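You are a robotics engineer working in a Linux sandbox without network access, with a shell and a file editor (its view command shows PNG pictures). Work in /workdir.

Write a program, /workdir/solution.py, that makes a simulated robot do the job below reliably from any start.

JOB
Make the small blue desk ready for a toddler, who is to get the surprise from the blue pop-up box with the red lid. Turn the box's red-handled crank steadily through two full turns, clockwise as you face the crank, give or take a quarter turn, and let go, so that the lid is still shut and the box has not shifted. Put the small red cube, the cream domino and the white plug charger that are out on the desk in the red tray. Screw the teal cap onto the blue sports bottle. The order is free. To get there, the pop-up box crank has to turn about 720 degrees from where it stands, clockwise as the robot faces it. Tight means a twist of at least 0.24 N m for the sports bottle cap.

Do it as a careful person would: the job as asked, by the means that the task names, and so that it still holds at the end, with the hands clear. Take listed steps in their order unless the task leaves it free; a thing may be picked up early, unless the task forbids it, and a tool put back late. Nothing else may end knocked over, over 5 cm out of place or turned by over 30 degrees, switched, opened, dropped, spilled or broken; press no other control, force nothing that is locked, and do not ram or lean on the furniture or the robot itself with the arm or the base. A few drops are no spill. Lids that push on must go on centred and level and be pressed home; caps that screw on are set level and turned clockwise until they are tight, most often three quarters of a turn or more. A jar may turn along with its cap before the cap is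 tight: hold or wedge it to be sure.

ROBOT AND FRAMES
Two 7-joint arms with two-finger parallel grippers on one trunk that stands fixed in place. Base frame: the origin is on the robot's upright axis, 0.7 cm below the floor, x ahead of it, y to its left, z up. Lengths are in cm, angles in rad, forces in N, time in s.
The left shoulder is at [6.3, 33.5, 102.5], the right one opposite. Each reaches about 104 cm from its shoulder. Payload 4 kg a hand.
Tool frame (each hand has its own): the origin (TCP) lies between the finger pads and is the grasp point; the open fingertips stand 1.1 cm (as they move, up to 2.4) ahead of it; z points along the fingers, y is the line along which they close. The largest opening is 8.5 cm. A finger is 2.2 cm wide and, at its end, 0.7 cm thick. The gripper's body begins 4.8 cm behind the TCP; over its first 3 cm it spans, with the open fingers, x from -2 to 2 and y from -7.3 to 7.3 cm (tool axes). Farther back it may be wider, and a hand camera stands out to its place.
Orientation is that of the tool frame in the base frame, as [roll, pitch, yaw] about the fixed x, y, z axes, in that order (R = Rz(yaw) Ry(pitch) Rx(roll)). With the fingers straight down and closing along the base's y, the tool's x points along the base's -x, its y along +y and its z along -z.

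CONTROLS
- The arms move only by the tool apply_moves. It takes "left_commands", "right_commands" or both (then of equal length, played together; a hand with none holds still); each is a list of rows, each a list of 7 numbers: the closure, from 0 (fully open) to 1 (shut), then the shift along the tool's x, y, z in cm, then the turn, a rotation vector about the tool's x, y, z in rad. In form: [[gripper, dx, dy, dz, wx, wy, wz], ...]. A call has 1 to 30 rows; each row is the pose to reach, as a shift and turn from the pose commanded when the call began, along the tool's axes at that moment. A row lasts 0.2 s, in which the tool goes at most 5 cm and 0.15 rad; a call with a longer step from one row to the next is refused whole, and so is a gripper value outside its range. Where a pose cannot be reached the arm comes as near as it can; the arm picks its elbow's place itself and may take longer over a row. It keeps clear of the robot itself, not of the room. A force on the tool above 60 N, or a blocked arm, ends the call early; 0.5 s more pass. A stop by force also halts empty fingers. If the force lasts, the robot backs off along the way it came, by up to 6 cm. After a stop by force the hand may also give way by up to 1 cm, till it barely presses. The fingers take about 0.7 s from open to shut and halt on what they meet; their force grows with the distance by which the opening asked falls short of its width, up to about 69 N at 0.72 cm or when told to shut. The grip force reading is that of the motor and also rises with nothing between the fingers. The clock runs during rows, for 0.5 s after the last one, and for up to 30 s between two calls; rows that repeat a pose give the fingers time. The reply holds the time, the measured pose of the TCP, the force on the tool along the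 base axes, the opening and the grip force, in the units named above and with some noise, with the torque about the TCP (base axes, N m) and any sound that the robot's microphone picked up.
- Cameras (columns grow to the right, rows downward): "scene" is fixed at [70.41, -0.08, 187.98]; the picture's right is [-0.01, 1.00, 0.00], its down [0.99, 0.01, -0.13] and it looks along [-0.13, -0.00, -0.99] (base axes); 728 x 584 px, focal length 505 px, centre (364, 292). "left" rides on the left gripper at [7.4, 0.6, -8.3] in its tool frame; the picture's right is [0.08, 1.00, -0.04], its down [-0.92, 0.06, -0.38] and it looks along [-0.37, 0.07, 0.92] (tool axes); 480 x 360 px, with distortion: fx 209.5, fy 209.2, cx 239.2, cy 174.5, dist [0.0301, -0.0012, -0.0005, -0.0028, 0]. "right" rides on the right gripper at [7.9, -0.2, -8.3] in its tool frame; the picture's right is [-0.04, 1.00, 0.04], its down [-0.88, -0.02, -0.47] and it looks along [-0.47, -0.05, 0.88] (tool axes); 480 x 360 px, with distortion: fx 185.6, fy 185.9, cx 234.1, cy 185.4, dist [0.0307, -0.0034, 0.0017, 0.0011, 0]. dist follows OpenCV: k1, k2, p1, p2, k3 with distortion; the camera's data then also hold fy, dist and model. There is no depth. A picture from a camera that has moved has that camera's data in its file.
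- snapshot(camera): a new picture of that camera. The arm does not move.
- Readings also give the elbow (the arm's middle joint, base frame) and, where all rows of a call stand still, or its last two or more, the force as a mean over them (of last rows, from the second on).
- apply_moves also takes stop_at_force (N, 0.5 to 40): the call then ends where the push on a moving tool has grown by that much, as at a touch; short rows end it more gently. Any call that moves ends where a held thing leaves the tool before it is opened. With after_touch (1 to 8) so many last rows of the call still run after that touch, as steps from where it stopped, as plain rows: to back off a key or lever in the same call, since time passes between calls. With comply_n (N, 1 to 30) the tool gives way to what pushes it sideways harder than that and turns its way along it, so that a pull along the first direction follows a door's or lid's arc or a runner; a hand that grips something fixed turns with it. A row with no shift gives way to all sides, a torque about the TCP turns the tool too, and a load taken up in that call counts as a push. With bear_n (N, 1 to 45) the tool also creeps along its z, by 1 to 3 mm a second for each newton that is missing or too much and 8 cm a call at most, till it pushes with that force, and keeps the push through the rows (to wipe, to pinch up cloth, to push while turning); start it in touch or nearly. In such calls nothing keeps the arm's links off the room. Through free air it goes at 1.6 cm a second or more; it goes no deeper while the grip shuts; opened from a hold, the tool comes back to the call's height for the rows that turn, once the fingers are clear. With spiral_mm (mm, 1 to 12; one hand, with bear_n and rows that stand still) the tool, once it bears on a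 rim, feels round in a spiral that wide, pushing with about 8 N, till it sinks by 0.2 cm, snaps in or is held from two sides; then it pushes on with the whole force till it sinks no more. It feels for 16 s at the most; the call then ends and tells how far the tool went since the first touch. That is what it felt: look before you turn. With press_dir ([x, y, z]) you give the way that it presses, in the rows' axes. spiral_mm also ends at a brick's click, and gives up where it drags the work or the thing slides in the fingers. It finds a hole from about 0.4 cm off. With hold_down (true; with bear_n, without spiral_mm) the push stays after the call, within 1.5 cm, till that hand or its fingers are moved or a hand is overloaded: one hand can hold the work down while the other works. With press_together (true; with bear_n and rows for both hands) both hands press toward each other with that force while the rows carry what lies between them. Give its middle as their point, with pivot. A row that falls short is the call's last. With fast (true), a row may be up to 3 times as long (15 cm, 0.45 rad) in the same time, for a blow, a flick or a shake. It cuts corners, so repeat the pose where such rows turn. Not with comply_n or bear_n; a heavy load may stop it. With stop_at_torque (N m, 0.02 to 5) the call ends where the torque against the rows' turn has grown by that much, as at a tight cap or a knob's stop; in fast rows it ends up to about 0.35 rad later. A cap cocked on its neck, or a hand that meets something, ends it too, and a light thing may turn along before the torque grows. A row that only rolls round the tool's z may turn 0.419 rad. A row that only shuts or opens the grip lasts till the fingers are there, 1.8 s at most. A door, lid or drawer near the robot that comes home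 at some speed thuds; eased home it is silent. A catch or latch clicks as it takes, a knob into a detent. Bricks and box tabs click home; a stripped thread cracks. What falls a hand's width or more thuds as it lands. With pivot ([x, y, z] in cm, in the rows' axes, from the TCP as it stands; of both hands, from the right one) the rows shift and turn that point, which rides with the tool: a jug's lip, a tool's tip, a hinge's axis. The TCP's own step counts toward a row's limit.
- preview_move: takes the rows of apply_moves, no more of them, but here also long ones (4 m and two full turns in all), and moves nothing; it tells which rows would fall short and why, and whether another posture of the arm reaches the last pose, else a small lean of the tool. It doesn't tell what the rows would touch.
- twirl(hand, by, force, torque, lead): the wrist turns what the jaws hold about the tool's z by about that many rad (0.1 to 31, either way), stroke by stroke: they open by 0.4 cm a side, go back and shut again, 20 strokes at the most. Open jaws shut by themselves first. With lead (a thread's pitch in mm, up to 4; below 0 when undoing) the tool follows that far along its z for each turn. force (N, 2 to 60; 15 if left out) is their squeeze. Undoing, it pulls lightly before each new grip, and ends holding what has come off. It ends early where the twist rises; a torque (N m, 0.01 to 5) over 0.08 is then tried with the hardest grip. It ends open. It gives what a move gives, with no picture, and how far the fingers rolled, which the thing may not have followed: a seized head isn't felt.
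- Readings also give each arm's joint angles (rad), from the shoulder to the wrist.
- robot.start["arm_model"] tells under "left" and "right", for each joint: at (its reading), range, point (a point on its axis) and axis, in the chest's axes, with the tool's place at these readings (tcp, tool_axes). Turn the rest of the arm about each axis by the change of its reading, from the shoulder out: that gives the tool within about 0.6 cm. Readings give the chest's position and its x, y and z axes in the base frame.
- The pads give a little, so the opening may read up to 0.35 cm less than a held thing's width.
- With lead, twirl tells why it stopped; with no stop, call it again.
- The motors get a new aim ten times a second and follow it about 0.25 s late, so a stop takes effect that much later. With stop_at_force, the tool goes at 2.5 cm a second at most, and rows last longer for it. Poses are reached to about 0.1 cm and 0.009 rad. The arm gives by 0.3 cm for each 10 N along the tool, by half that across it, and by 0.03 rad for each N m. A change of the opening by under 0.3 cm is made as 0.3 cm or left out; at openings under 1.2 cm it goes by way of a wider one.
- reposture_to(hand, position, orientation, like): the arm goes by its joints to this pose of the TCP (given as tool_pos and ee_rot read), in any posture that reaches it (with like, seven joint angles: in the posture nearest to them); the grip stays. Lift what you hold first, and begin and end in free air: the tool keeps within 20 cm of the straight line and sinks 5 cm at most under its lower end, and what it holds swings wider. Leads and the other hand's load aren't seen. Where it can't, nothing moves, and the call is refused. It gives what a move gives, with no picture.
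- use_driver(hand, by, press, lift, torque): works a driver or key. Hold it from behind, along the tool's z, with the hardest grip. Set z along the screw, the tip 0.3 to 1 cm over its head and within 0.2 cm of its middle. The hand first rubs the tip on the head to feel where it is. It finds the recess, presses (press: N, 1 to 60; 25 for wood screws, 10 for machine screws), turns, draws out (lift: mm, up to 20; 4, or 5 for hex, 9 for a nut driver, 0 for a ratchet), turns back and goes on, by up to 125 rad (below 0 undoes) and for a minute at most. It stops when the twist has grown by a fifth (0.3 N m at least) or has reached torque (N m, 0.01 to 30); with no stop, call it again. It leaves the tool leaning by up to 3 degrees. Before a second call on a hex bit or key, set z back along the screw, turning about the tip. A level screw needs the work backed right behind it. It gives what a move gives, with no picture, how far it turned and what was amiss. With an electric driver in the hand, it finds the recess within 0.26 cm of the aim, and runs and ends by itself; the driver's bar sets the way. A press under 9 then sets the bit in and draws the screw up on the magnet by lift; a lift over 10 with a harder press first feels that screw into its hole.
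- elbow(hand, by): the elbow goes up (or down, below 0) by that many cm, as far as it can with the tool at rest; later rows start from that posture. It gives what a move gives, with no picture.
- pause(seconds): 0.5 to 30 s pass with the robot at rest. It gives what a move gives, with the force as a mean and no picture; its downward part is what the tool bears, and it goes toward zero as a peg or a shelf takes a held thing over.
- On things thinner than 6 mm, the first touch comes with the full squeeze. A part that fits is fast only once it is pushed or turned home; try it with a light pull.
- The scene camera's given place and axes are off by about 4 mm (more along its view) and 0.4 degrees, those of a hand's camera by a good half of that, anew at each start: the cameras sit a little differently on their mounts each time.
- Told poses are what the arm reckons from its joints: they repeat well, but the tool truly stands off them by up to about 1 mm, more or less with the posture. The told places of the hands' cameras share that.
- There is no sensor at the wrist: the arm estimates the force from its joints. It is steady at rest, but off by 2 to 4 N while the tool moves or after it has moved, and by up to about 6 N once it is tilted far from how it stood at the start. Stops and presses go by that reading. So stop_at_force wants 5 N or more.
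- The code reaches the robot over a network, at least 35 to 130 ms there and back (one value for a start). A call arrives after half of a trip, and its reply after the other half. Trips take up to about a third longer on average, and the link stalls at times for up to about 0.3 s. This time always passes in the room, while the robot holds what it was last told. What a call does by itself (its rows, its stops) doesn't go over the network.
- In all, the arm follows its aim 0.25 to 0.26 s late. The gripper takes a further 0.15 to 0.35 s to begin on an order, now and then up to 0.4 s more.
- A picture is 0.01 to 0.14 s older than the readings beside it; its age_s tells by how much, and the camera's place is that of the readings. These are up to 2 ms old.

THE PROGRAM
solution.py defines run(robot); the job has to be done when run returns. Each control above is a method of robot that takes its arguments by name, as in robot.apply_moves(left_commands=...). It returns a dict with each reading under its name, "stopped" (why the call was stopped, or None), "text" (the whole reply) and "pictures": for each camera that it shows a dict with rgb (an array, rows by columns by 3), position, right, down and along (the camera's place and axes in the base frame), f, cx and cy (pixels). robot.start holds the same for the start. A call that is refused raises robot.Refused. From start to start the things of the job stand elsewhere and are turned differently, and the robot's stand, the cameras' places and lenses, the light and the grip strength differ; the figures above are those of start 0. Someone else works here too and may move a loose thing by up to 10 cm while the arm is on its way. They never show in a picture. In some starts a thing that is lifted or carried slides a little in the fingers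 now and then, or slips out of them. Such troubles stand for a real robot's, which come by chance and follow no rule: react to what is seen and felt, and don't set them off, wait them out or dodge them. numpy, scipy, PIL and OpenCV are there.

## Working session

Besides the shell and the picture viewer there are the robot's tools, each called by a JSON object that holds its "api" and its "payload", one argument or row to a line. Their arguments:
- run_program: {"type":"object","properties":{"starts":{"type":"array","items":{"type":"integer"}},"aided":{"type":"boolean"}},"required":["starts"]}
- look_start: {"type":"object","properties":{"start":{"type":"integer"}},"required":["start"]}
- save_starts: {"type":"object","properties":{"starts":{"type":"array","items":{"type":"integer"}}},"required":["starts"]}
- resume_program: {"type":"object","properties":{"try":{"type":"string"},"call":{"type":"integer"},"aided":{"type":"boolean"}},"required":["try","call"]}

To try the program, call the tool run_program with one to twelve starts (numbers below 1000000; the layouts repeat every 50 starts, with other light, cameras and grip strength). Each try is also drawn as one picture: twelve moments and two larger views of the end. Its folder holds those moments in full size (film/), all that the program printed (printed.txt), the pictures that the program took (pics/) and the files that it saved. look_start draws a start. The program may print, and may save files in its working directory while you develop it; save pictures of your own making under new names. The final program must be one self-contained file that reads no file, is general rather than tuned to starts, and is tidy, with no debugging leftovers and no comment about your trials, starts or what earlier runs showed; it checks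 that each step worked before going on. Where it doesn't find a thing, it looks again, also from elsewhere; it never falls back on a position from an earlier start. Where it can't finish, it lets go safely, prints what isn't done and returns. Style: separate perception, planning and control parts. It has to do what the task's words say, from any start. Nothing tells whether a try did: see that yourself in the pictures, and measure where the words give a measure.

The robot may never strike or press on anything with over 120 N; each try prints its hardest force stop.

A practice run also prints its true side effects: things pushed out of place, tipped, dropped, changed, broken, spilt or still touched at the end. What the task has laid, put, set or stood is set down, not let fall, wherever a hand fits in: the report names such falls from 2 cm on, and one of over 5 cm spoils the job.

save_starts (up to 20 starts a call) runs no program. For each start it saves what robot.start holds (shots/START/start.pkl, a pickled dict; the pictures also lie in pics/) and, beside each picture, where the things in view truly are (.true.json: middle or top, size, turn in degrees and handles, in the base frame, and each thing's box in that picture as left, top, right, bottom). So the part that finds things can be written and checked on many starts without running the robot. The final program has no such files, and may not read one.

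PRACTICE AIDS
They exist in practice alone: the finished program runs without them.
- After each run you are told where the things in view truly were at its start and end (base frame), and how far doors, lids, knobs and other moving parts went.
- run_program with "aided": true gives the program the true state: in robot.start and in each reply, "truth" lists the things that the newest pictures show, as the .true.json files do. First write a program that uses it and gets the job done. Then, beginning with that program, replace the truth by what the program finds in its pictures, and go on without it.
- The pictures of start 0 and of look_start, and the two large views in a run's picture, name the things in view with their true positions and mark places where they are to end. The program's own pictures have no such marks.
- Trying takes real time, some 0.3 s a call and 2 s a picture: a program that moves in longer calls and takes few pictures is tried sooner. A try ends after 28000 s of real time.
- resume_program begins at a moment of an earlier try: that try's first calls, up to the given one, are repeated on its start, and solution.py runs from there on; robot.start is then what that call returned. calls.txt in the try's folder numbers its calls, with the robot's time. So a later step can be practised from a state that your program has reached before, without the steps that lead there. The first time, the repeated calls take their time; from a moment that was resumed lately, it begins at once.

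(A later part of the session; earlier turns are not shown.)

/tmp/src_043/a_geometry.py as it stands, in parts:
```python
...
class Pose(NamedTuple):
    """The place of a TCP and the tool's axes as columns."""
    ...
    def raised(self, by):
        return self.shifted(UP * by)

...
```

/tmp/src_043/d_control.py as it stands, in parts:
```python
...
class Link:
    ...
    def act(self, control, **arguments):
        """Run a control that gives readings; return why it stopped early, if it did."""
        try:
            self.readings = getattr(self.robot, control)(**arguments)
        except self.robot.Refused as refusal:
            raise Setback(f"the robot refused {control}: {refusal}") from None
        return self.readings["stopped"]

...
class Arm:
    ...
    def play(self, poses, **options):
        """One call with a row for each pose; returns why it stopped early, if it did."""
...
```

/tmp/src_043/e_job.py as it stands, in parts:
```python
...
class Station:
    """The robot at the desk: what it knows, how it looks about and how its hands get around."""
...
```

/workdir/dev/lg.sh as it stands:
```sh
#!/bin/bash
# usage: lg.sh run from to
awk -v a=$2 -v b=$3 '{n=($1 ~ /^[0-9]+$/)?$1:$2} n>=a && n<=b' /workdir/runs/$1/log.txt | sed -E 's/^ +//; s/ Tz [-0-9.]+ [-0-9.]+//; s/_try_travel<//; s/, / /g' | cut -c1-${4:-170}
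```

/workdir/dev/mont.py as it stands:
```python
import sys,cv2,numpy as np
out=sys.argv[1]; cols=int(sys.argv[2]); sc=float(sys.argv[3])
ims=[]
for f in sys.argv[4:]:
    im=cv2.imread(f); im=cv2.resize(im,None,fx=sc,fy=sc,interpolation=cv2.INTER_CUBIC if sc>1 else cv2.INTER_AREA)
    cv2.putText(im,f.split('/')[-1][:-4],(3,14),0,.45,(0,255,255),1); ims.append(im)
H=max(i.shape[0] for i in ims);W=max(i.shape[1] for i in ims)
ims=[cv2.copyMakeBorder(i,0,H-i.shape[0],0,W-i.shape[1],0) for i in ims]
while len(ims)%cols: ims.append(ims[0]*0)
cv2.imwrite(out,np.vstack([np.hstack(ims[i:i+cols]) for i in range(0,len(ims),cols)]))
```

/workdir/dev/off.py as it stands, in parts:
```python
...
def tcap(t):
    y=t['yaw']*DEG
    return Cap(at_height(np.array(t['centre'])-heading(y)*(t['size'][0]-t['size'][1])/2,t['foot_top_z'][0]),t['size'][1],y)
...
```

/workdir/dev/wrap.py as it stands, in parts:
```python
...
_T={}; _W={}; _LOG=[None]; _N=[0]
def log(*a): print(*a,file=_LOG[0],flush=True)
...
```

```bash
cd /workdir && cat src/d_control.py
```

```text
# =============================================================================
# Control: moving an arm and feeling what happens
# =============================================================================

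class Setback(Exception):
    """A step didn't work out; the job looks again and decides what to do."""


class OutOfReach(Setback):
    """The arm can't go where the plan wants it."""


class Link:
    """The robot together with its latest readings."""

    def __init__(self, robot):
        self.robot = robot
        self.readings = robot.start

    def act(self, control, **arguments):
        """Run a control that gives readings; return why it stopped early, if it did."""
        try:
            self.readings = getattr(self.robot, control)(**arguments)
        except self.robot.Refused as refusal:
            raise Setback(f"the robot refused {control}: {refusal}") from None
        return self.readings["stopped"]

    def picture(self, camera):
        return self.robot.snapshot(camera=camera)["pictures"][camera]


class Arm:
    """One arm. Its aim is the pose last commanded, which differs from its pose while it presses."""
    MAX_ROWS = 30
    STIFFNESS = 9.0

    def __init__(self, link, side):
        self.link, self.side = link, side
        self.closure = 0.0
        self.load = self.taken_at = None
        self.aim = self.pose

    def reading(self, name):
        return np.array(self.link.readings[f"{self.side}_{name}"], float)

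    @property
    def pose(self):
        return Pose(self.reading("tool_pos"), Rotation.from_euler("xyz", self.reading("ee_rot")).as_matrix())

    @property
    def opening(self):
        return float(self.reading("gripper_width"))

    @property
    def is_gripping(self):
        return self.closure == 1.0 and self.opening > 0.3

    @property
    def hand(self):
        """The hand's shape in tool axes, with what it holds."""
        return hand_balls(self.opening) if self.load is None else self.load

    def balls(self):
        """Hand and forearm as they stand."""
        forearm = Balls(np.linspace(wrist_of(self.pose), self.reading("elbow"), 7), np.full(7, 5.5))
        return Balls(self.pose.to_base(self.hand.centres), self.hand.radii).joined(forearm)

    def _rows(self, poses):
        start, rows, before = self.aim, [], np.zeros(3)
        for pose in poses:
            turn = start.turn_to(pose)
            if np.linalg.norm(turn - before) > np.pi:
                turn *= 1 - 2 * np.pi / np.linalg.norm(turn)
            before = turn
            rows.append([self.closure, *start.to_tool(pose.p).tolist(), *turn.tolist()])
        return {f"{self.side}_commands": rows}

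    def can_follow(self, poses):
        """Whether the arm reaches all these poses in turn, from its present posture."""
        way = interpolate([self.aim, *poses], 100.0, 0.8)[:self.MAX_ROWS]
        try:
            return "fall short" not in self.link.robot.preview_move(**self._rows(way))["text"]
        except self.link.robot.Refused:
            return False

    def play(self, poses, **options):
        """One call with a row for each pose; returns why it stopped early, if it did."""
        stopped = self.link.act("apply_moves", **self._rows(poses), **options)
        self.aim = self.pose if stopped else poses[-1]
        if self.load is not None and (not self.is_gripping or "left the tool" in (stopped or "")):
            self.load = None
            raise Setback(f"the {self.side} hand lost what it held")
        return stopped

    def move(self, *poses, step=3.5, turn=0.12):
        """Go through poses in free air."""
        way = interpolate([self.aim, *poses], step, turn)
        for first in range(0, len(way), self.MAX_ROWS):
            stopped = self.play(way[first:first + self.MAX_ROWS])
            if stopped or np.linalg.norm(self.pose.p - self.aim.p) > 2.0:
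                self.aim = self.pose
                if stopped:
                    raise Setback(f"the {self.side} hand was {stopped}")
                raise OutOfReach(f"the {self.side} hand fell short of its aim")
        self.aim = self.pose

    def settle(self, pose, step=2.0):
        """Go to pose and take out what is left of the error."""
        for _ in range(3):
            self.move(pose, step=step)
            if np.linalg.norm(self.pose.p - pose.p) < 0.1 and np.linalg.norm(self.pose.turn_to(pose)) < 0.012:
                break

    def feel(self, *poses, force=8.0, step=0.5):
        """Go slowly through poses; True if something stopped the hand on the way."""
        way = interpolate([self.aim, *poses], step, 0.05)
        return any(self.play(way[first:first + self.MAX_ROWS], stop_at_force=force)
                   for first in range(0, len(way), self.MAX_ROWS))

    def lower_to(self, height):
        """Sink to that height, or until what the hand holds stands on something."""
        if self.pose.p[2] > height + 0.2:
            self.feel(self.pose.raised(height - self.pose.p[2]), step=0.25)

    @contextmanager
    def pressing_down(self, force):
        """Push down on what the hand touches for as long as the block lasts; an overload ends the push sooner."""
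        down = (self.aim.axes.T @ -UP).tolist()
        self.play([self.aim] * 8, bear_n=force, press_dir=down, hold_down=True)
        try:
            yield
        finally:
            push = np.clip(self.reading("wrist_force")[2], 0, force)
            self.play([self.aim.raised(push / self.STIFFNESS)] * 2)
            self.aim = self.pose

    def open_to(self, opening):
        self.load = None
        self.closure = float(np.clip(1 - opening / FULL_OPENING, 0, 1))
        for _ in range(2):
            if abs(self.opening - opening) > 0.2:
                self.play([self.aim])

    def grip(self, width, tolerance):
        """Shut the fingers; True if they halt at about that width."""
        self.closure = 1.0
        for _ in range(2):
            self.play([self.aim])
            if self.reading("grasp_force") > 20:
                break
        return abs(self.opening - width) < tolerance

    def carry(self, solid):
        """From now on the gripped solid counts as part of the hand."""
        self.load, self.taken_at = loaded_hand(self.opening, self.pose, solid), self.pose

    def is_twisted(self):
        """Whether the arm has wound itself away from its plain posture."""
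        joints, plain = self.reading("joint angles"), posture(self.side, self.pose)
        return np.abs(joints - plain).max() > 0.6

    def raise_elbow(self):
        """Bring a sunken elbow back up, where the plans expect it."""
        if np.linalg.norm(self.reading("elbow") - elbow_of(self.side, self.pose)) > 9:
            with suppress(Setback):
                self.link.act("elbow", hand=self.side, by=30)
            self.aim = self.pose

    def reposture(self, pose):
        """Go to a pose in free air by the joints, ending in the plain posture, if there is a way."""
        if not self._try_reposture(pose) and self._try_reposture(straight_wrist_pose(self.side)):
            self._try_reposture(pose)
        self.aim = self.pose

    def _try_reposture(self, pose):
        try:
            self.link.act("reposture_to", hand=self.side, position=pose.p.tolist(),
                          orientation=Rotation.from_matrix(pose.axes).as_euler("xyz").tolist(),
                          like=posture(self.side, pose).tolist())
        except Setback:
            return False
        return True


def twist_between(arm, holder):
    """The torque with which one hand turns clockwise, seen from above, against the other."""
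    return float(arm.reading("ft_torque")[2] - holder.reading("ft_torque")[2]) / 2
```

```bash
cd /workdir && p=runs/044_start49/pics; python3 dev/mont.py v/s49.png 4 1 $p/166_left.png $p/169_left.png $p/176_right.png $p/186_right.png $p/189_right.png $p/197_right.png $p/200_right.png $p/242_right.png $p/253_right.png $p/256_right.png $p/233_left.png $p/235_left.png; cat dev/build.py; cat dev/exp_unwind.py | head -30
```

```text
import sys,os
parts=[open('/workdir/src/'+f).read().strip() for f in sorted(os.listdir('/workdir/src')) if f.endswith('.py')]
s='\n\n\n'.join(parts)+'\n'
if len(sys.argv)>1:
    o=open('/workdir/dev/off.py').read()
    s+=open('/workdir/dev/wrap.py').read().replace('@@OFF@@',o[o.index('def tcap'):o.index('def draw')])+'ONLY=%r\n'%sys.argv[1]
    for f in sys.argv[2:]: s+=open(f).read()
open('/workdir/solution.py','w').write(s); compile(s,'solution.py','exec')

def _run(robot):
    st=Station(robot); arm=st.arms['right']; arm.closure=1.0
    goal=arm.pose; w=arm.reading('joint angles')*(0,0,0,0,1,0,1); s=straight_wrist_pose('right')
    for k in (1,.5,0): arm._try_reposture(s,w*k)
    arm._try_reposture(goal)
    log('J',arm.reading('joint angles'),arm.opening)
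    if arm.is_twisted():
        for az in (-.3,.3): arm._try_reposture(Pose(s.p,hand_axes(az,75*DEG)),0)
        arm._try_reposture(s); arm._try_reposture(goal)
```

View /workdir/v/s49.png

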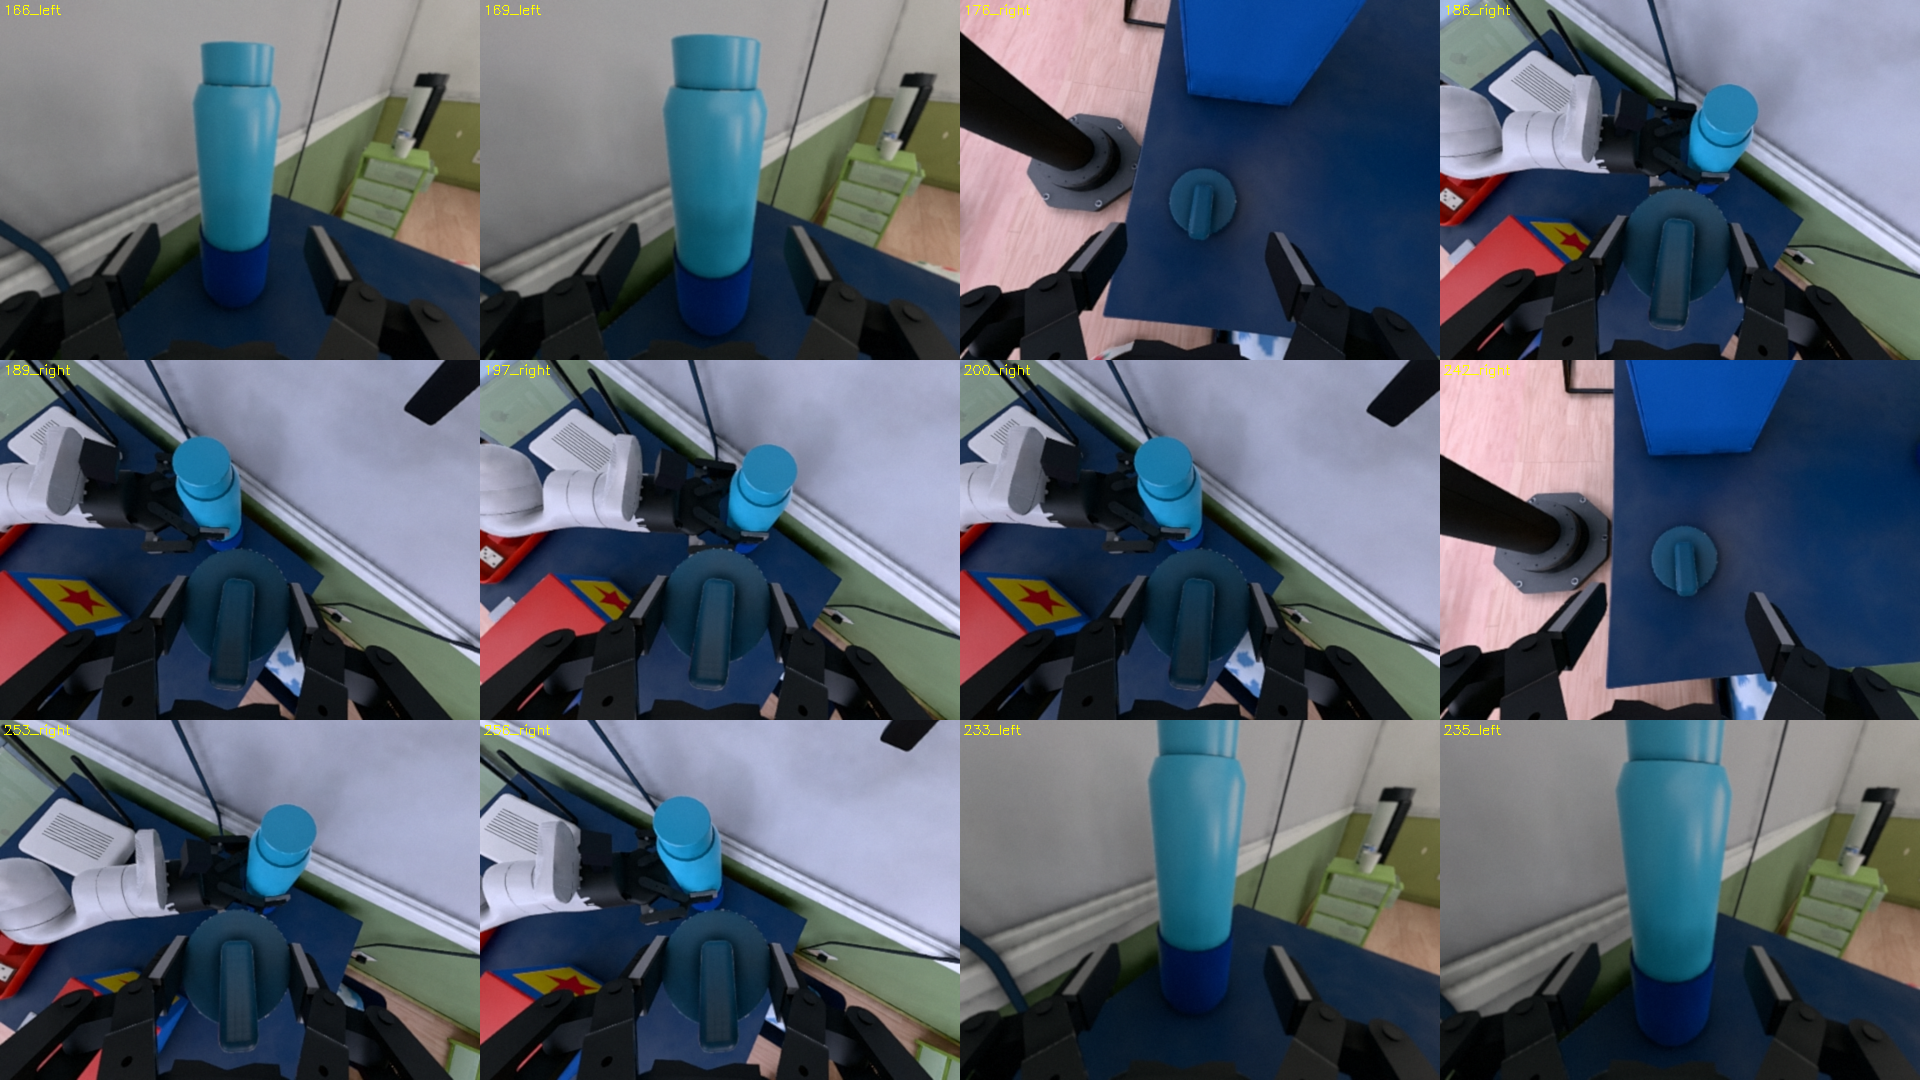

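```bash
cd /workdir && cat > dev/probe.py <<'EOF'
def run(robot):
    print(robot.start['text'][:1500])
    for c in ('scene','left','right'):
        r=robot.snapshot(camera=c)
        for t in r.get('truth') or []:
            if 'bottle' in t['name']: print(c,{k:v for k,v in t.items() if k!='box'})
EOF
cp dev/probe.py solution.py
```

```text
(no output)
```

{"api": "resume_program", "payload": {
  "try": "044_start49",
  "call": 163,
  "aided": true
}}

```text
start 49: the program ran to its end; ended at 297 s after 3 calls; force stops 1, the hardest at 84 N; side effects: sports bottle is still touched; sports bottle/cap is still touched; picture: runs/045_start49/film.png
truly, at the start (base frame, cm): pop-up box crank middle [48.9, -7.5, 79.0], turned to 0.0 degrees (shut 0.0, open 360.0); cube block middle [51.0, 8.2, 71.0], turned -121.0 degrees; domino tray middle [60.7, 16.9, 70.8], turned -179.0 degrees; domino middle [65.5, 3.6, 70.0], turned 25.0 degrees; domino tray top [60.7, 16.9, 70.0], turned -179.0 degrees; plug charger middle [62.6, 26.1, 70.7], turned 178.0 degrees; sports bottle middle [82.4, -33.3, 81.8], turned -46.0 degrees; pop-up box lid middle [57.5, -8.2, 82.5], turned to 0.5 degrees (shut 0.0, open 115.0)
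truly, at the end (base frame, cm): pop-up box crank middle [48.9, -7.5, 79.0], turned to 0.0 degrees (shut 0.0, open 360.0); cube block middle [60.6, 16.7, 71.3], turned 1.0 degrees; domino tray middle [60.7, 16.9, 70.8], turned -179.0 degrees; domino middle [56.1, 16.6, 70.4], turned 91.0 degrees; domino tray top [60.7, 16.9, 70.0], turned -179.0 degrees; plug charger middle [64.9, 16.7, 71.1], turned 76.0 degrees; sports bottle middle [86.0, -19.8, 81.8], turned -47.0 degrees; sports bottle cap middle [85.8, -19.8, 97.4], turned -153.0 degrees; pop-up box lid middle [57.5, -8.2, 82.5], turned to 0.0 degrees (shut 0.0, open 115.0); small desk middle [70.6, -3.3, 35.2], turned -95.0 degrees; pop-up box middle [57.5, -8.4, 75.9], turned 175.0 degrees; router middle [83.1, 17.3, 77.9], turned -92.0 degrees
truly, parts that move: pop-up box crank turns from 0 (shut) to 360 (open) degrees: 0 at the start, 0 to 0 on the way, 0 at the end; pop-up box lid turns from 0 (shut) to 115 (open) degrees: 0.5 at the start, 0 to 0.5 on the way, 0 at the end; small desk drawer slides from 0 (shut) to 289 (open) mm: 0 at the start, 0 to 0 on the way, 0 at the end
clock: 296.6
left_tool_pos: [86.07, -20.05, 84.19]
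left_ee_rot: [3.122, -1.517, -0.989]
left_wrist_force: [-0.7, 2.2, -1.1]
left_ft_torque: [-0.28, -0.2, -0.02]
left_gripper_width: 6.67
left_grasp_force: 64.1
left_joint angles: [0.367, 1.588, -0.141, 0.524, 1.107, -0.716, -0.773]
left_elbow: [45.51, 18.4, 101.8]
right_tool_pos: [85.61, -20.02, 97.25]
right_ee_rot: [3.131, -0.609, 0.529]
right_wrist_force: [-0.4, 1.7, -0.5]
right_ft_torque: [-0.25, -0.1, -0.12]
right_gripper_width: 6.27
right_grasp_force: 64.4
right_joint angles: [0.271, 0.946, 0.579, 0.85, -0.902, 0.991, 0.84]
right_elbow: [39.3, -24.38, 126.79]
right joints allow a turn about the tool's z of: [4.014, -2.793]
chest position: [-0.0, -0.0, 102.5]
chest axes: [[1.0, 0.0, -0.0002], [0.0, 1.0, 0.0001], [0.0002, -0.0001, 1.0]]
stops so far: 1, the hardest at 84 N
stopped in row 1 (right hand): the force on the tool passed its limit at 84 N (the readings are from after the stop); the commanded pose is now the measured one
scene {'name': 'sports bottle', 'centre': [86.0, -19.8, 81.8], 'size': [7.6, 7.6, 24.4], 'yaw': -47.0, 'tilt': 0, 'foot_top_z': [69.6, 94.0]}
scene {'name': 'sports bottle cap', 'centre': [85.9, -19.9, 97.3], 'size': [6.8, 6.2, 5.1], 'yaw': -153.0, 'tilt': 1, 'foot_top_z': [94.7, 99.9]}
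left {'name': 'sports bottle', 'centre': [86.0, -19.8, 81.8], 'size': [7.6, 7.6, 24.4], 'yaw': -47.0, 'tilt': 0, 'foot_top_z': [69.6, 94.0]}
left {'name': 'sports bottle cap', 'centre': [85.8, -19.8, 97.5], 'size': [6.8, 6.2, 5.1], 'yaw': -153.0, 'tilt': 1, 'foot_top_z': [94.9, 100.0]}
right {'name': 'sports bottle', 'centre': [86.0, -19.8, 81.8], 'size': [7.6, 7.6, 24.4], 'yaw': -47.0, 'tilt': 0, 'foot_top_z': [69.6, 94.0]}
right {'name': 'sports bottle cap', 'centre': [85.8, -19.8, 97.4], 'size': [6.8, 6.2, 5.1], 'yaw': -153.0, 'tilt': 1, 'foot_top_z': [94.9, 100.0]}
```

View /workdir/runs/045_start49/film.png

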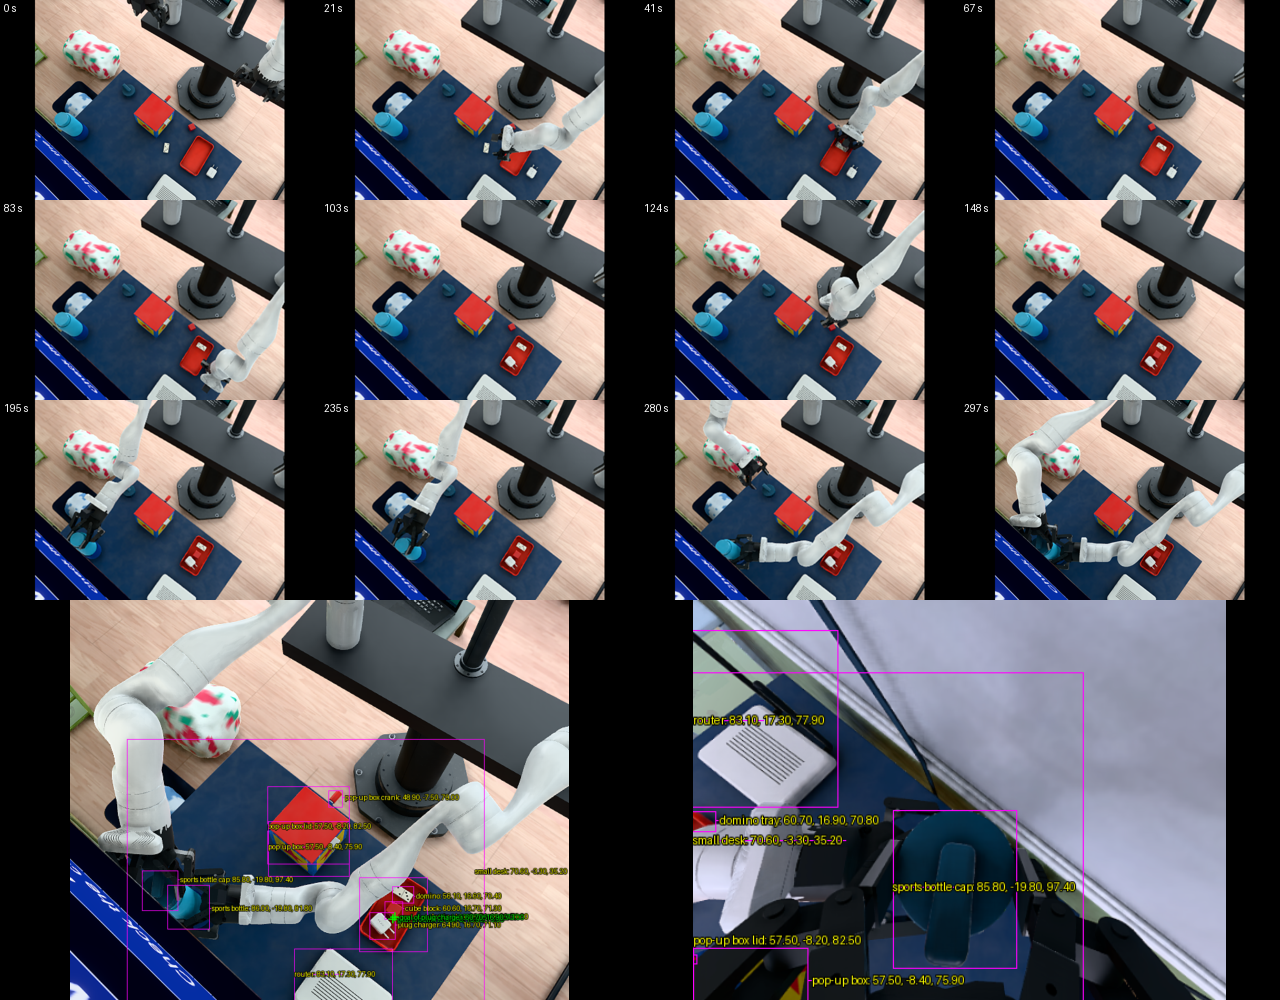

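```bash
cd /workdir && cp /tmp/solution_044.py solution.py && ls runs/045_start49/pics | grep png; python3 dev/mont.py v/s49b.png 3 1.3 $(ls runs/045_start49/pics/*.png | tail -3); grep -l "passed its limit\|n the tool passed" runs/*/log.txt | tail -30; grep -h "passed" runs/0[2-4]*/log.txt | cut -c1-220 | head -30
```

```text
195_scene.png
196_left.png
197_right.png
runs/030_start21/log.txt
    60 R feel<_engage t 104.1 [84.61, -15.71, 95.1] F [-1.9, -1.0, -2.7] Tz -0.09 0.24 w 6.25 41.2  STOP in row 10 (left hand): the force on the tool passed its limit 
```

View /workdir/v/s49b.png

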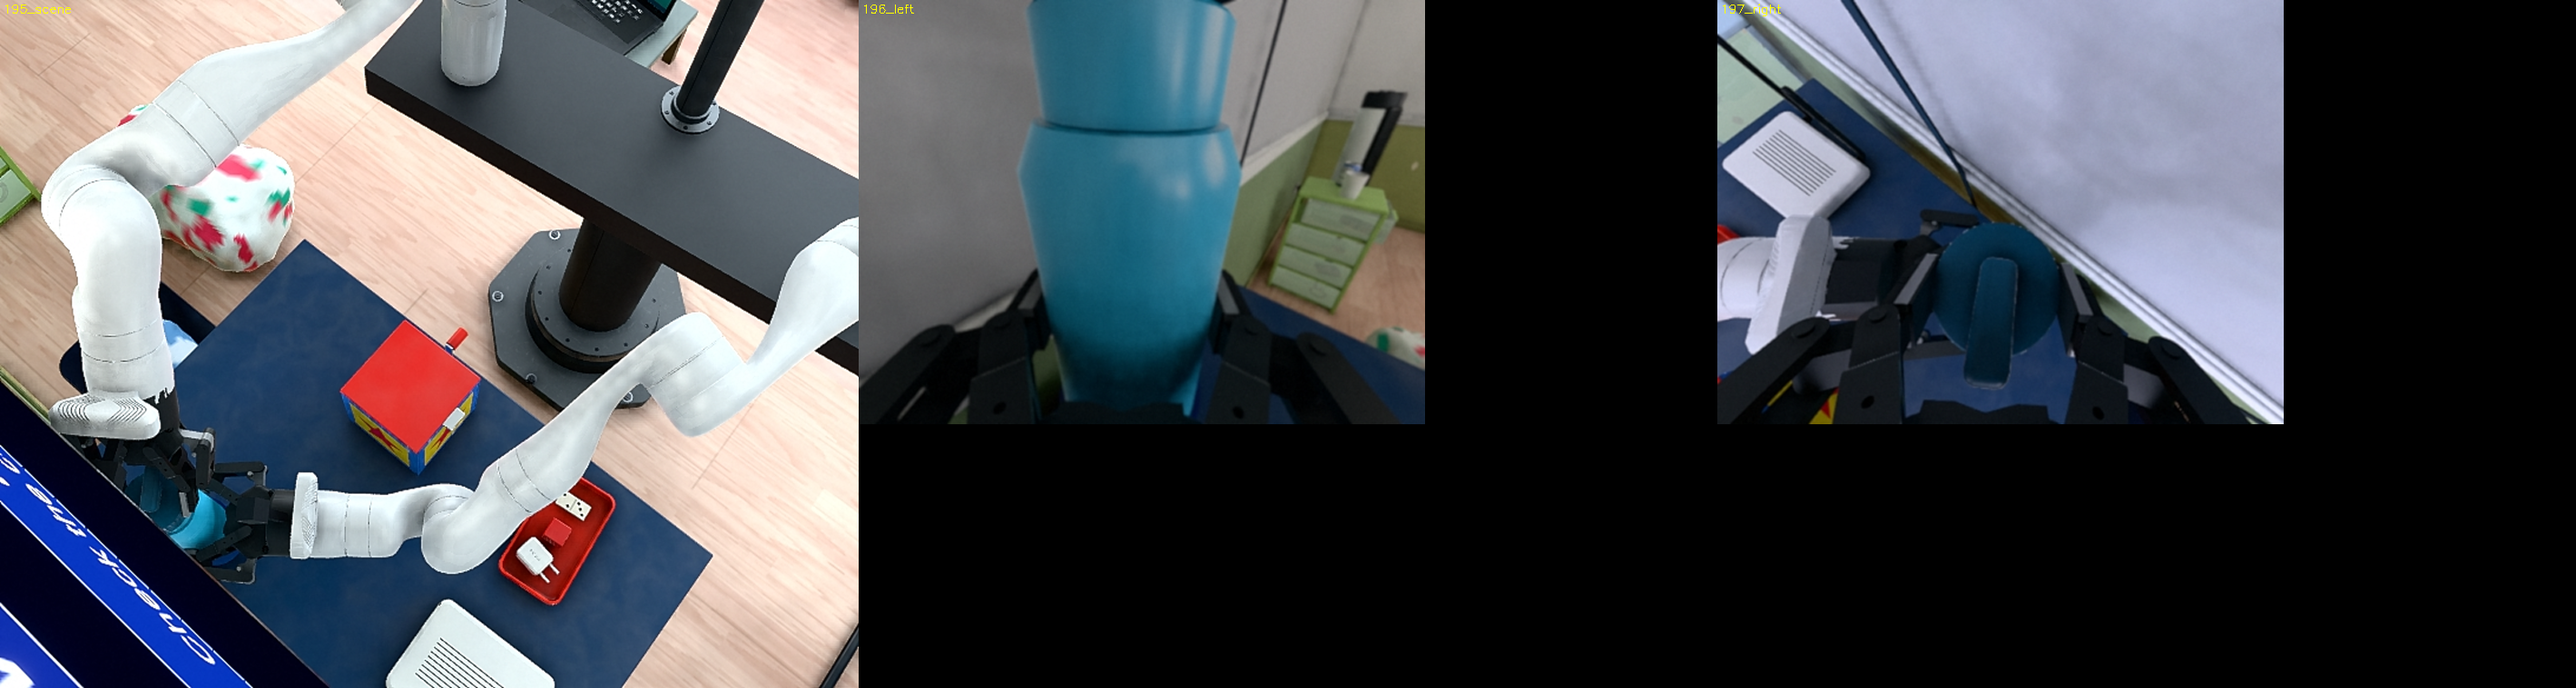

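```bash
cd /workdir && dev/lg.sh 030_start21 52 70 230; grep -n "SEAT_DEPTH\|^FIRST_TURN\|^CAP_LIFT" src/*.py; cat > dev/exp_spike.py <<'EOF'

def _run(robot):
    st=Station(robot); arm=st.arms['right']; arm.closure=1.0; st.arms['left'].closure=1.0
    def show(tag,stopped=None):
        F=st.link.readings
        robot.snapshot(camera='left'); robot.snapshot(camera='right')
        c,b=_T['sports bottle cap'],_T['sports bottle']
        print(tag,'R',F['right_tool_pos'],F['right_wrist_force'],'L',F['left_tool_pos'],F['left_wrist_force'],'cap',tcap(c).foot,c['tilt'],'bot',b['centre'],b['foot_top_z'],stopped)
    show('start')
    st.link.act('pause',seconds=2); show('pause')
    for i in range(16):
        s=arm.play([arm.aim.raised(-0.2)],stop_at_force=6.0); show(i,s)
        if s: break
EOF
python3 dev/build.py c dev/exp_spike.py
```

```text
53 R move<travel<_aim_cap t 94.4 [77.77 -27.43 97.6] F [-1.6 -1.5 0.2] w 6.25 41.2 J -0.1 0.7 0.1 1.3 -1.0 0.9 1.5 E 133 
54 snap right view<_aim_cap<_set_cap
# 54 _aim_cap 0.3s bot -0.1 0.1 -0.3 true [-1.4  -0.01  2.28] miss [-0.11  0.06 -0.29] tilt 0
55 R move<_engage t 97.2 [84.47 -15.66 97.83] F [-1.8 -0.5 0.5] w 6.25 41.7  
56 R move<settle<_engage t 97.9 [84.49 -15.84 97.36] F [-1.6 -0.2 0.4] w 6.25 41.1  
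57 R move<settle<_engage t 98.7 [84.45 -15.51 97.27] F [-2.3 0.3 0.9] w 6.25 41.6  
58 R move<settle<_engage t 99.4 [84.46 -15.75 97.31] F [-1.7 0.1 -1.0] w 6.25 42.0  
59 R feel<_engage t 101.6 [84.39 -15.69 95.42] F [-1.5 -0.7 -0.1] w 6.25 41.4  
60 R feel<_engage t 104.1 [84.61 -15.71 95.1] F [-1.9 -1.0 -2.7] w 6.25 41.2  STOP in row 10 (left hand): the force on the tool passed its limit 
61 R _engage<_set_cap t 107.3 [84.31 -15.42 95.21] F [0.3 -3.1 -0.5] w 6.25 41.9  
62 R feel<_resists_pull<_engage t 109.6 [84.25 -15.41 96.1] F [-1.9 -3.0 0.5] w 6.25 41.2  STOP in row 7 (right hand): F by as muc
63 R move<_resists_pull<_engage t 111.2 [84.24 -15.34 95.18] F [-1.3 -2.5 0.6] w 6.25 41.8  
# 63 _engage 0.1s True cap [84.6 -15.3 95.2] y-170.0 t1 z92.6 bot [84.9 -15.2 82.0] y-132.0 t1 z69.9
64 R open_to<_set_cap t 113.2 [84.22 -15.33 95.27] F [-2.4 -0.3 0.9] w 8.51 0.2  
65 R move<_set_cap t 115.3 [77.35 -16.23 96.17] F [-0.9 -0.3 1.0] w 8.51 0.1  
67 R move<travel<_screw t 118.8 [82.8 -21.95 93.52] F [-2.4 -0.9 1.1] w 8.51 0.1 J -0.4 1.5 -0.9 0.6 -0.5 1.2 1.8 E 106 
68 R raise_elbow<travel<_screw t 120.9 [82.84 -21.92 93.46] F [-3.1 -0.3 0.7] w 8.51 0.1 J -0.3 1.4 -0.3 0.6 -1.1 1.4 1.9 E 110 
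69 R move<settle<_gripping_cap<__enter__ t 122.9 [84.92 -15.2 93.47] F [-1.4 -0.6 -0.4] w 8.51 0.1  
70 R grip<_gripping_cap<__enter__<_tighten t 125.0 [84.89 -15.24 93.52] F [-3.2 0.2 0.4] w 6.32 41.8  
src/a_geometry.py:353:    SEAT_DEPTH = 0.245
src/a_geometry.py:384:        return replace(self, foot=bottle.mouth - UP * self.SEAT_DEPTH * self.width)
src/c_planning.py:15:CAP_LIFT = 4.0
src/c_planning.py:16:FIRST_TURN = 35 * DEG
src/e_job.py:502:        seated = over.raised(-1 - Cap.SEAT_DEPTH * world.cap.width)
```

{"api": "resume_program", "payload": {
  "try": "044_start49",
  "call": 161,
  "aided": true
}}

```text
start 49: the program ran to its end; ended at 317 s after 57 calls; force stops 0; side effects: sports bottle is still touched; sports bottle/cap is still touched; picture: runs/046_start49/film.png
truly, at the start (base frame, cm): pop-up box crank middle [48.9, -7.5, 79.0], turned to 0.0 degrees (shut 0.0, open 360.0); cube block middle [51.0, 8.2, 71.0], turned -121.0 degrees; domino tray middle [60.7, 16.9, 70.8], turned -179.0 degrees; domino middle [65.5, 3.6, 70.0], turned 25.0 degrees; domino tray top [60.7, 16.9, 70.0], turned -179.0 degrees; plug charger middle [62.6, 26.1, 70.7], turned 178.0 degrees; sports bottle middle [82.4, -33.3, 81.8], turned -46.0 degrees; pop-up box lid middle [57.5, -8.2, 82.5], turned to 0.5 degrees (shut 0.0, open 115.0)
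truly, at the end (base frame, cm): pop-up box crank middle [48.9, -7.5, 79.0], turned to 0.0 degrees (shut 0.0, open 360.0); cube block middle [60.6, 16.7, 71.3], turned 1.0 degrees; domino tray middle [60.7, 16.9, 70.8], turned -179.0 degrees; domino middle [56.1, 16.6, 70.4], turned 91.0 degrees; domino tray top [60.7, 16.9, 70.0], turned -179.0 degrees; plug charger middle [64.9, 16.7, 71.1], turned 76.0 degrees; sports bottle middle [86.0, -19.8, 81.8], turned -47.0 degrees; sports bottle cap middle [85.8, -20.1, 94.6], turned -153.0 degrees; pop-up box lid middle [57.5, -8.2, 82.5], turned to 0.0 degrees (shut 0.0, open 115.0); small desk middle [70.6, -3.3, 35.2], turned -95.0 degrees; pop-up box middle [57.5, -8.4, 75.9], turned 175.0 degrees; router middle [83.1, 17.3, 77.9], turned -92.0 degrees
truly, parts that move: pop-up box crank turns from 0 (shut) to 360 (open) degrees: 0 at the start, 0 to 0 on the way, 0 at the end; pop-up box lid turns from 0 (shut) to 115 (open) degrees: 0.5 at the start, 0 to 0.5 on the way, 0 at the end; small desk drawer slides from 0 (shut) to 289 (open) mm: 0 at the start, 0 to 0 on the way, 0 at the end
.62] [2.0, 0.7, -0.1] L [86.03, -20.02, 84.19] [-0.9, 5.4, 14.2] cap [ 86.07 -19.96  95.  ] 1 bot [85.9, -19.8, 81.8] [69.6, 94.0] None
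1 R [85.62, -20.22, 97.29] [-1.2, 0.3, 0.0] L [86.03, -20.02, 84.19] [-0.1, 4.4, 12.4] cap [ 86.07 -19.96  94.7 ] 1 bot [85.9, -19.8, 81.8] [69.6, 94.0] None
2 R [85.58, -20.2, 97.13] [-1.1, -0.1, 0.5] L [86.04, -20.02, 84.19] [1.9, 2.5, 11.9] cap [ 86.07 -19.96  94.6 ] 1 bot [85.9, -19.8, 81.8] [69.6, 94.0] None
3 R [85.54, -20.2, 96.95] [-0.6, -1.1, -0.5] L [86.04, -20.01, 84.19] [3.0, 1.1, 12.0] cap [ 86.07 -19.96  94.4 ] 1 bot [85.9, -19.8, 81.8] [69.6, 94.0] None
4 R [85.54, -20.24, 96.71] [-1.0, 0.2, 0.9] L [86.04, -20.01, 84.19] [1.9, 2.6, 11.8] cap [ 86.07 -19.96  94.2 ] 1 bot [85.9, -19.8, 81.8] [69.6, 94.0] None
5 R [85.64, -20.18, 96.42] [-1.9, 1.7, -0.8] L [86.05, -20.01, 84.19] [0.0, 4.0, 12.0] cap [ 86.17 -19.96  93.8 ] 1 bot [85.9, -19.8, 81.8] [69.6, 94.0] None
6 R [85.65, -20.27, 96.23] [-1.1, 0.7, 0.2] L [86.06, -20.01, 84.19] [4.0, 1.3, 10.2] cap [ 86.17 -19.96  93.7 ] 1 bot [85.9, -19.8, 81.8] [69.6, 94.0] None
7 R [85.61, -20.28, 96.04] [0.8, 0.8, -0.9] L [86.06, -20.01, 84.19] [2.2, 2.5, 11.5] cap [ 86.17 -19.96  93.5 ] 1 bot [86.0, -19.8, 81.8] [69.6, 94.0] None
8 R [85.62, -20.27, 95.83] [-0.7, 0.2, -1.0] L [86.06, -20.01, 84.19] [0.5, 3.8, 11.6] cap [ 86.07 -19.96  93.3 ] 1 bot [86.0, -19.8, 81.8] [69.6, 94.0] None
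9 R [85.57, -20.25, 95.64] [-1.1, -0.8, -0.9] L [86.07, -20.0, 84.19] [0.7, 4.0, 11.5] cap [ 86.07 -19.96  93.1 ] 1 bot [86.0, -19.8, 81.8] [69.6, 94.0] None
10 R [85.54, -20.24, 95.48] [-1.9, -0.5, -1.1] L [86.07, -20.0, 84.19] [0.9, 3.8, 11.0] cap [ 86.07 -19.96  92.9 ] 1 bot [86.0, -19.8, 81.8] [69.6, 94.0] None
11 R [85.55, -20.26, 95.14] [-2.7, -0.1, -1.2] L [86.08, -20.0, 84.19] [3.9, 2.1, 11.0] cap [ 86.07 -19.96  92.6 ] 1 bot [86.0, -19.8, 81.8] [69.6, 94.0] None
12 R [85.53, -20.25, 95.05] [-2.3, 0.7, 0.4] L [86.08, -20.0, 84.19] [4.5, 1.5, 10.2] cap [ 86.07 -19.96  92.5 ] 1 bot [86.0, -19.8, 81.8] [69.6, 94.0] None
13 R [85.65, -20.27, 95.04] [-2.9, 0.7, 2.0] L [86.09, -19.99, 84.19] [3.6, 2.1, 10.3] cap [ 86.17 -19.96  92.5 ] 1 bot [86.0, -19.8, 81.8] [69.6, 94.0] None
14 R [85.62, -20.25, 94.64] [0.0, 1.5, 0.3] L [86.09, -20.0, 84.19] [1.6, 3.2, 12.6] cap [ 86.17 -19.96  92.1 ] 1 bot [86.0, -19.8, 81.8] [69.6, 94.0] None
15 R [85.61, -20.25, 94.64] [-1.0, 1.2, 3.1] L [86.09, -20.0, 84.19] [4.8, 1.2, 11.9] cap [ 86.07 -19.96  92.1 ] 1 bot [86.0, -19.8, 81.8] [69.6, 94.0] None
```

```bash
cd /workdir && cat > dev/exp_spike.py <<'EOF'

def _run(robot):
    st=Station(robot); arm=st.arms['right']; arm.closure=1.0; st.arms['left'].closure=1.0
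    def show(tag,stopped=None):
        F=st.link.readings
        c,b=_T['sports bottle cap'],_T['sports bottle']
        log('>>',tag,'R',F['right_tool_pos'],F['right_wrist_force'],'L',F['left_wrist_force'],'cap',tcap(c).foot,c['tilt'],'bot',b['centre'],(stopped or '')[:90])
    show('start')
    p0=arm.pose
    for z in (97.7,97.5,97.3):
        for x,y in ((85.55,-20.15),(85.55,-20.05),(85.55,-19.95),(85.4,-19.95),(85.4,-20.1),(85.7,-20.0)):
            s=arm.play([Pose(np.array([x,y,z]),p0.axes)]*2,stop_at_force=6.0); show((x,y,z),s)
EOF
python3 dev/build.py c dev/exp_spike.py
```

```text
(no output)
```

{"api": "resume_program", "payload": {
  "try": "044_start49",
  "call": 161,
  "aided": true
}}

```text
start 49: the program ran to its end; ended at 316 s after 22 calls; force stops 0; side effects: sports bottle is still touched; sports bottle/cap is still touched; picture: runs/047_start49/film.png
truly, at the start (base frame, cm): pop-up box crank middle [48.9, -7.5, 79.0], turned to 0.0 degrees (shut 0.0, open 360.0); cube block middle [51.0, 8.2, 71.0], turned -121.0 degrees; domino tray middle [60.7, 16.9, 70.8], turned -179.0 degrees; domino middle [65.5, 3.6, 70.0], turned 25.0 degrees; domino tray top [60.7, 16.9, 70.0], turned -179.0 degrees; plug charger middle [62.6, 26.1, 70.7], turned 178.0 degrees; sports bottle middle [82.4, -33.3, 81.8], turned -46.0 degrees; pop-up box lid middle [57.5, -8.2, 82.5], turned to 0.5 degrees (shut 0.0, open 115.0)
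truly, at the end (base frame, cm): pop-up box crank middle [48.9, -7.5, 79.0], turned to 0.0 degrees (shut 0.0, open 360.0); cube block middle [60.6, 16.7, 71.3], turned 1.0 degrees; domino tray middle [60.7, 16.9, 70.8], turned -179.0 degrees; domino middle [56.1, 16.6, 70.4], turned 91.0 degrees; domino tray top [60.7, 16.9, 70.0], turned -179.0 degrees; plug charger middle [64.9, 16.7, 71.1], turned 76.0 degrees; sports bottle middle [86.0, -19.8, 81.8], turned -47.0 degrees; sports bottle cap middle [86.0, -19.9, 97.3], turned -153.0 degrees; pop-up box lid middle [57.5, -8.2, 82.5], turned to 0.0 degrees (shut 0.0, open 115.0); small desk middle [70.6, -3.3, 35.2], turned -95.0 degrees; pop-up box middle [57.5, -8.4, 75.9], turned 175.0 degrees; router middle [83.1, 17.3, 77.9], turned -92.0 degrees
truly, parts that move: pop-up box crank turns from 0 (shut) to 360 (open) degrees: 0 at the start, 0 to 0 on the way, 0 at the end; pop-up box lid turns from 0 (shut) to 115 (open) degrees: 0.5 at the start, 0 to 0.5 on the way, 0 at the end
```

```bash
cd /workdir && cp /tmp/solution_044.py solution.py; grep '^>>' runs/047_start49/log.txt; head -3 runs/046_start49/printed.txt
```

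```text
>> start R [85.58, -20.16, 97.66] [-3.6, 0.2, -2.9] L [3.6, 1.7, 12.8] cap [ 86.07 -19.86  95.1 ] 1 bot [85.9, -19.8, 81.8] 
>> (85.55, -20.15, 97.7) R [85.61, -20.16, 97.68] [-0.1, 1.2, -2.2] L [0.9, 4.0, 12.7] cap [ 86.17 -19.86  95.1 ] 1 bot [85.9, -19.8, 81.8] 
>> (85.55, -20.05, 97.7) R [85.59, -20.11, 97.71] [-2.8, 0.2, -3.7] L [2.7, 1.8, 11.4] cap [ 86.07 -19.86  95.1 ] 1 bot [85.9, -19.8, 81.8] 
>> (85.55, -19.95, 97.7) R [85.57, -19.89, 97.86] [-3.1, 1.2, -0.9] L [2.0, 2.3, 11.8] cap [ 86.07 -19.66  95.3 ] 1 bot [85.9, -19.8, 81.8] stopped in row 2 (right hand): the force on the tool changed by as much as was asked; the 
>> (85.4, -19.95, 97.7) R [85.43, -19.99, 97.66] [-1.7, -0.6, -0.4] L [-0.1, 4.2, 12.7] cap [ 85.97 -19.76  95.1 ] 1 bot [85.9, -19.8, 81.8] 
>> (85.4, -20.1, 97.7) R [85.37, -20.13, 97.72] [0.2, -0.6, -1.0] L [3.5, 2.5, 12.6] cap [ 85.87 -19.86  95.1 ] 1 bot [85.9, -19.8, 81.8] 
>> (85.7, -20.0, 97.7) R [85.73, -20.05, 97.62] [-3.1, 0.7, -2.2] L [4.3, 2.1, 12.2] cap [ 86.27 -19.76  95.  ] 1 bot [85.9, -19.8, 81.8] 
>> (85.55, -20.15, 97.5) R [85.53, -20.17, 97.44] [0.6, 0.2, 0.1] L [1.2, 4.9, 12.0] cap [ 86.07 -19.86  94.9 ] 1 bot [85.9, -19.8, 81.8] 
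>> (85.55, -20.05, 97.5) R [85.54, -20.09, 97.55] [-0.2, -0.3, -0.5] L [4.0, 2.5, 11.4] cap [ 86.07 -19.86  95.  ] 1 bot [85.9, -19.8, 81.8] 
>> (85.55, -19.95, 97.5) R [85.6, -20.0, 97.5] [-0.3, 0.1, -1.0] L [3.9, 3.0, 11.1] cap [ 86.07 -19.76  94.9 ] 1 bot [86.0, -19.8, 81.8] 
>> (85.4, -19.95, 97.5) R [85.41, -19.94, 97.54] [0.2, 1.4, -0.5] L [3.5, 3.2, 12.1] cap [ 85.87 -19.66  95.  ] 1 bot [86.0, -19.8, 81.8] 
>> (85.4, -20.1, 97.5) R [85.42, -20.19, 97.55] [-0.8, 0.5, -1.3] L [4.7, 2.4, 11.8] cap [ 85.97 -19.96  95.  ] 1 bot [86.0, -19.8, 81.8] 
>> (85.7, -20.0, 97.5) R [85.79, -20.1, 97.63] [-0.5, -2.9, -2.4] L [6.8, 0.9, 10.0] cap [ 86.27 -19.86  95.  ] 2 bot [86.0, -19.8, 81.8] 
>> (85.55, -20.15, 97.3) R [85.52, -20.19, 97.35] [0.0, 1.3, -1.2] L [4.9, 1.9, 10.7] cap [ 86.07 -19.96  94.8 ] 1 bot [86.0, -19.8, 81.8] 
>> (85.55, -20.05, 97.3) R [85.55, -20.11, 97.3] [-0.4, 1.1, -1.9] L [5.2, 1.3, 11.7] cap [ 86.07 -19.86  94.7 ] 1 bot [86.0, -19.8, 81.8] 
>> (85.55, -19.95, 97.3) R [85.61, -20.02, 97.29] [-1.2, 1.5, 0.1] L [2.7, 4.2, 11.5] cap [ 86.07 -19.76  94.7 ] 1 bot [86.0, -19.8, 81.8] 
>> (85.4, -19.95, 97.3) R [85.41, -19.93, 97.39] [-1.3, 1.7, 0.9] L [4.3, 2.0, 11.5] cap [ 85.97 -19.66  94.8 ] 1 bot [86.0, -19.8, 81.8] 
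>> (85.4, -20.1, 97.3) R [85.42, -20.19, 97.41] [0.5, 0.9, 0.9] L [5.3, 1.1, 11.5] cap [ 85.97 -19.96  94.8 ] 1 bot [86.0, -19.8, 81.8] 
>> (85.7, -20.0, 97.3) R [85.7, -20.09, 97.29] [-2.9, 0.0, -1.3] L [4.9, 1.5, 11.0] cap [ 86.27 -19.86  94.7 ] 1 bot [86.0, -19.8, 81.8] 
start R [85.58, -20.16, 97.66] [-3.6, 0.2, -2.9] L [86.03, -20.04, 84.19] [3.6, 1.7, 12.8] cap [ 86.07 -19.86  95.1 ] 1 bot [85.9, -19.8, 81.8] [69.6, 94.0] None
pause R [85.59, -20.16, 97.7] [-4.6, 1.6, -3.7] L [86.02, -20.03, 84.19] [0.9, 3.9, 12.6] cap [ 86.07 -19.86  95.1 ] 1 bot [85.9, -19.8, 81.8] [69.6, 94.0] None
0 R [85.6, -20.16, 97.62] [2.0, 0.7, -0.1] L [86.03, -20.02, 84.19] [-0.9, 5.4, 14.2] cap [ 86.07 -19.96  95.  ] 1 bot [85.9, -19.8, 81.8] [69.6, 94.0] None
```

```bash
cd /workdir && python3 - <<'EOF'
import glob,re
n=0;bad=0
for f in sorted(glob.glob('runs/0[2-4]*/log.txt')):
    L=open(f).read().split('\n')
    for i,l in enumerate(L):
        if 'feel<_engage' in l and 'settle<_engage' in ''.join([x for x in L[max(0,i-3):i] if not x.startswith('@')][-1:]):
            n+=1
            prev=[x for x in L[i-5:i] if 'settle<_engage' in x]
            z0=float(re.search(r'\[[-\d.]+, [-\d.]+, ([-\d.]+)\]',prev[-1]).group(1)); z1=float(re.search(r'\[[-\d.]+, [-\d.]+, ([-\d.]+)\]',l).group(1))
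            if 'STOP' in l: bad+=1; print(f[5:-8],'dz %.2f'%(z1-z0),l[l.index('F ['):][:140])
print(n,bad)
EOF
```

```text
91 0
```

```bash
cd /workdir && cat > dev/exp_spike.py <<'EOF'

def _run(robot):
    st=Station(robot); arm=st.arms['right']; arm.closure=1.0; st.arms['left'].closure=1.0
    def show(tag,stopped=None):
        F=st.link.readings
        c,b=_T['sports bottle cap'],_T['sports bottle']
        log('>>',tag,'R',F['right_tool_pos'],F['right_wrist_force'],F['right_ft_torque'],'L',F['left_wrist_force'],'cap',tcap(c).foot,c['tilt'],(stopped or '')[10:75])
    show('start')
    p0=arm.pose
    for x,y in ((85.6,-19.95),(85.4,-20.1)):
        for z in list(np.arange(98.9,96.9,-.15)):
            s=arm.play([Pose(np.array([x,y,z]),p0.axes)]*2,stop_at_force=6.0); show('%.2f'%z,s)
    for k in range(4):
        s=arm.play([Pose(np.array([85.6,-19.98,99]),p0.axes)]*2); show('up',s)
        s=arm.play([Pose(np.array([85.6,-19.98,z]),p0.axes) for z in np.arange(98.75,96,-.25)],stop_at_force=6.0); show('down',s)
EOF
python3 dev/build.py c dev/exp_spike.py
```

```text
(no output)
```

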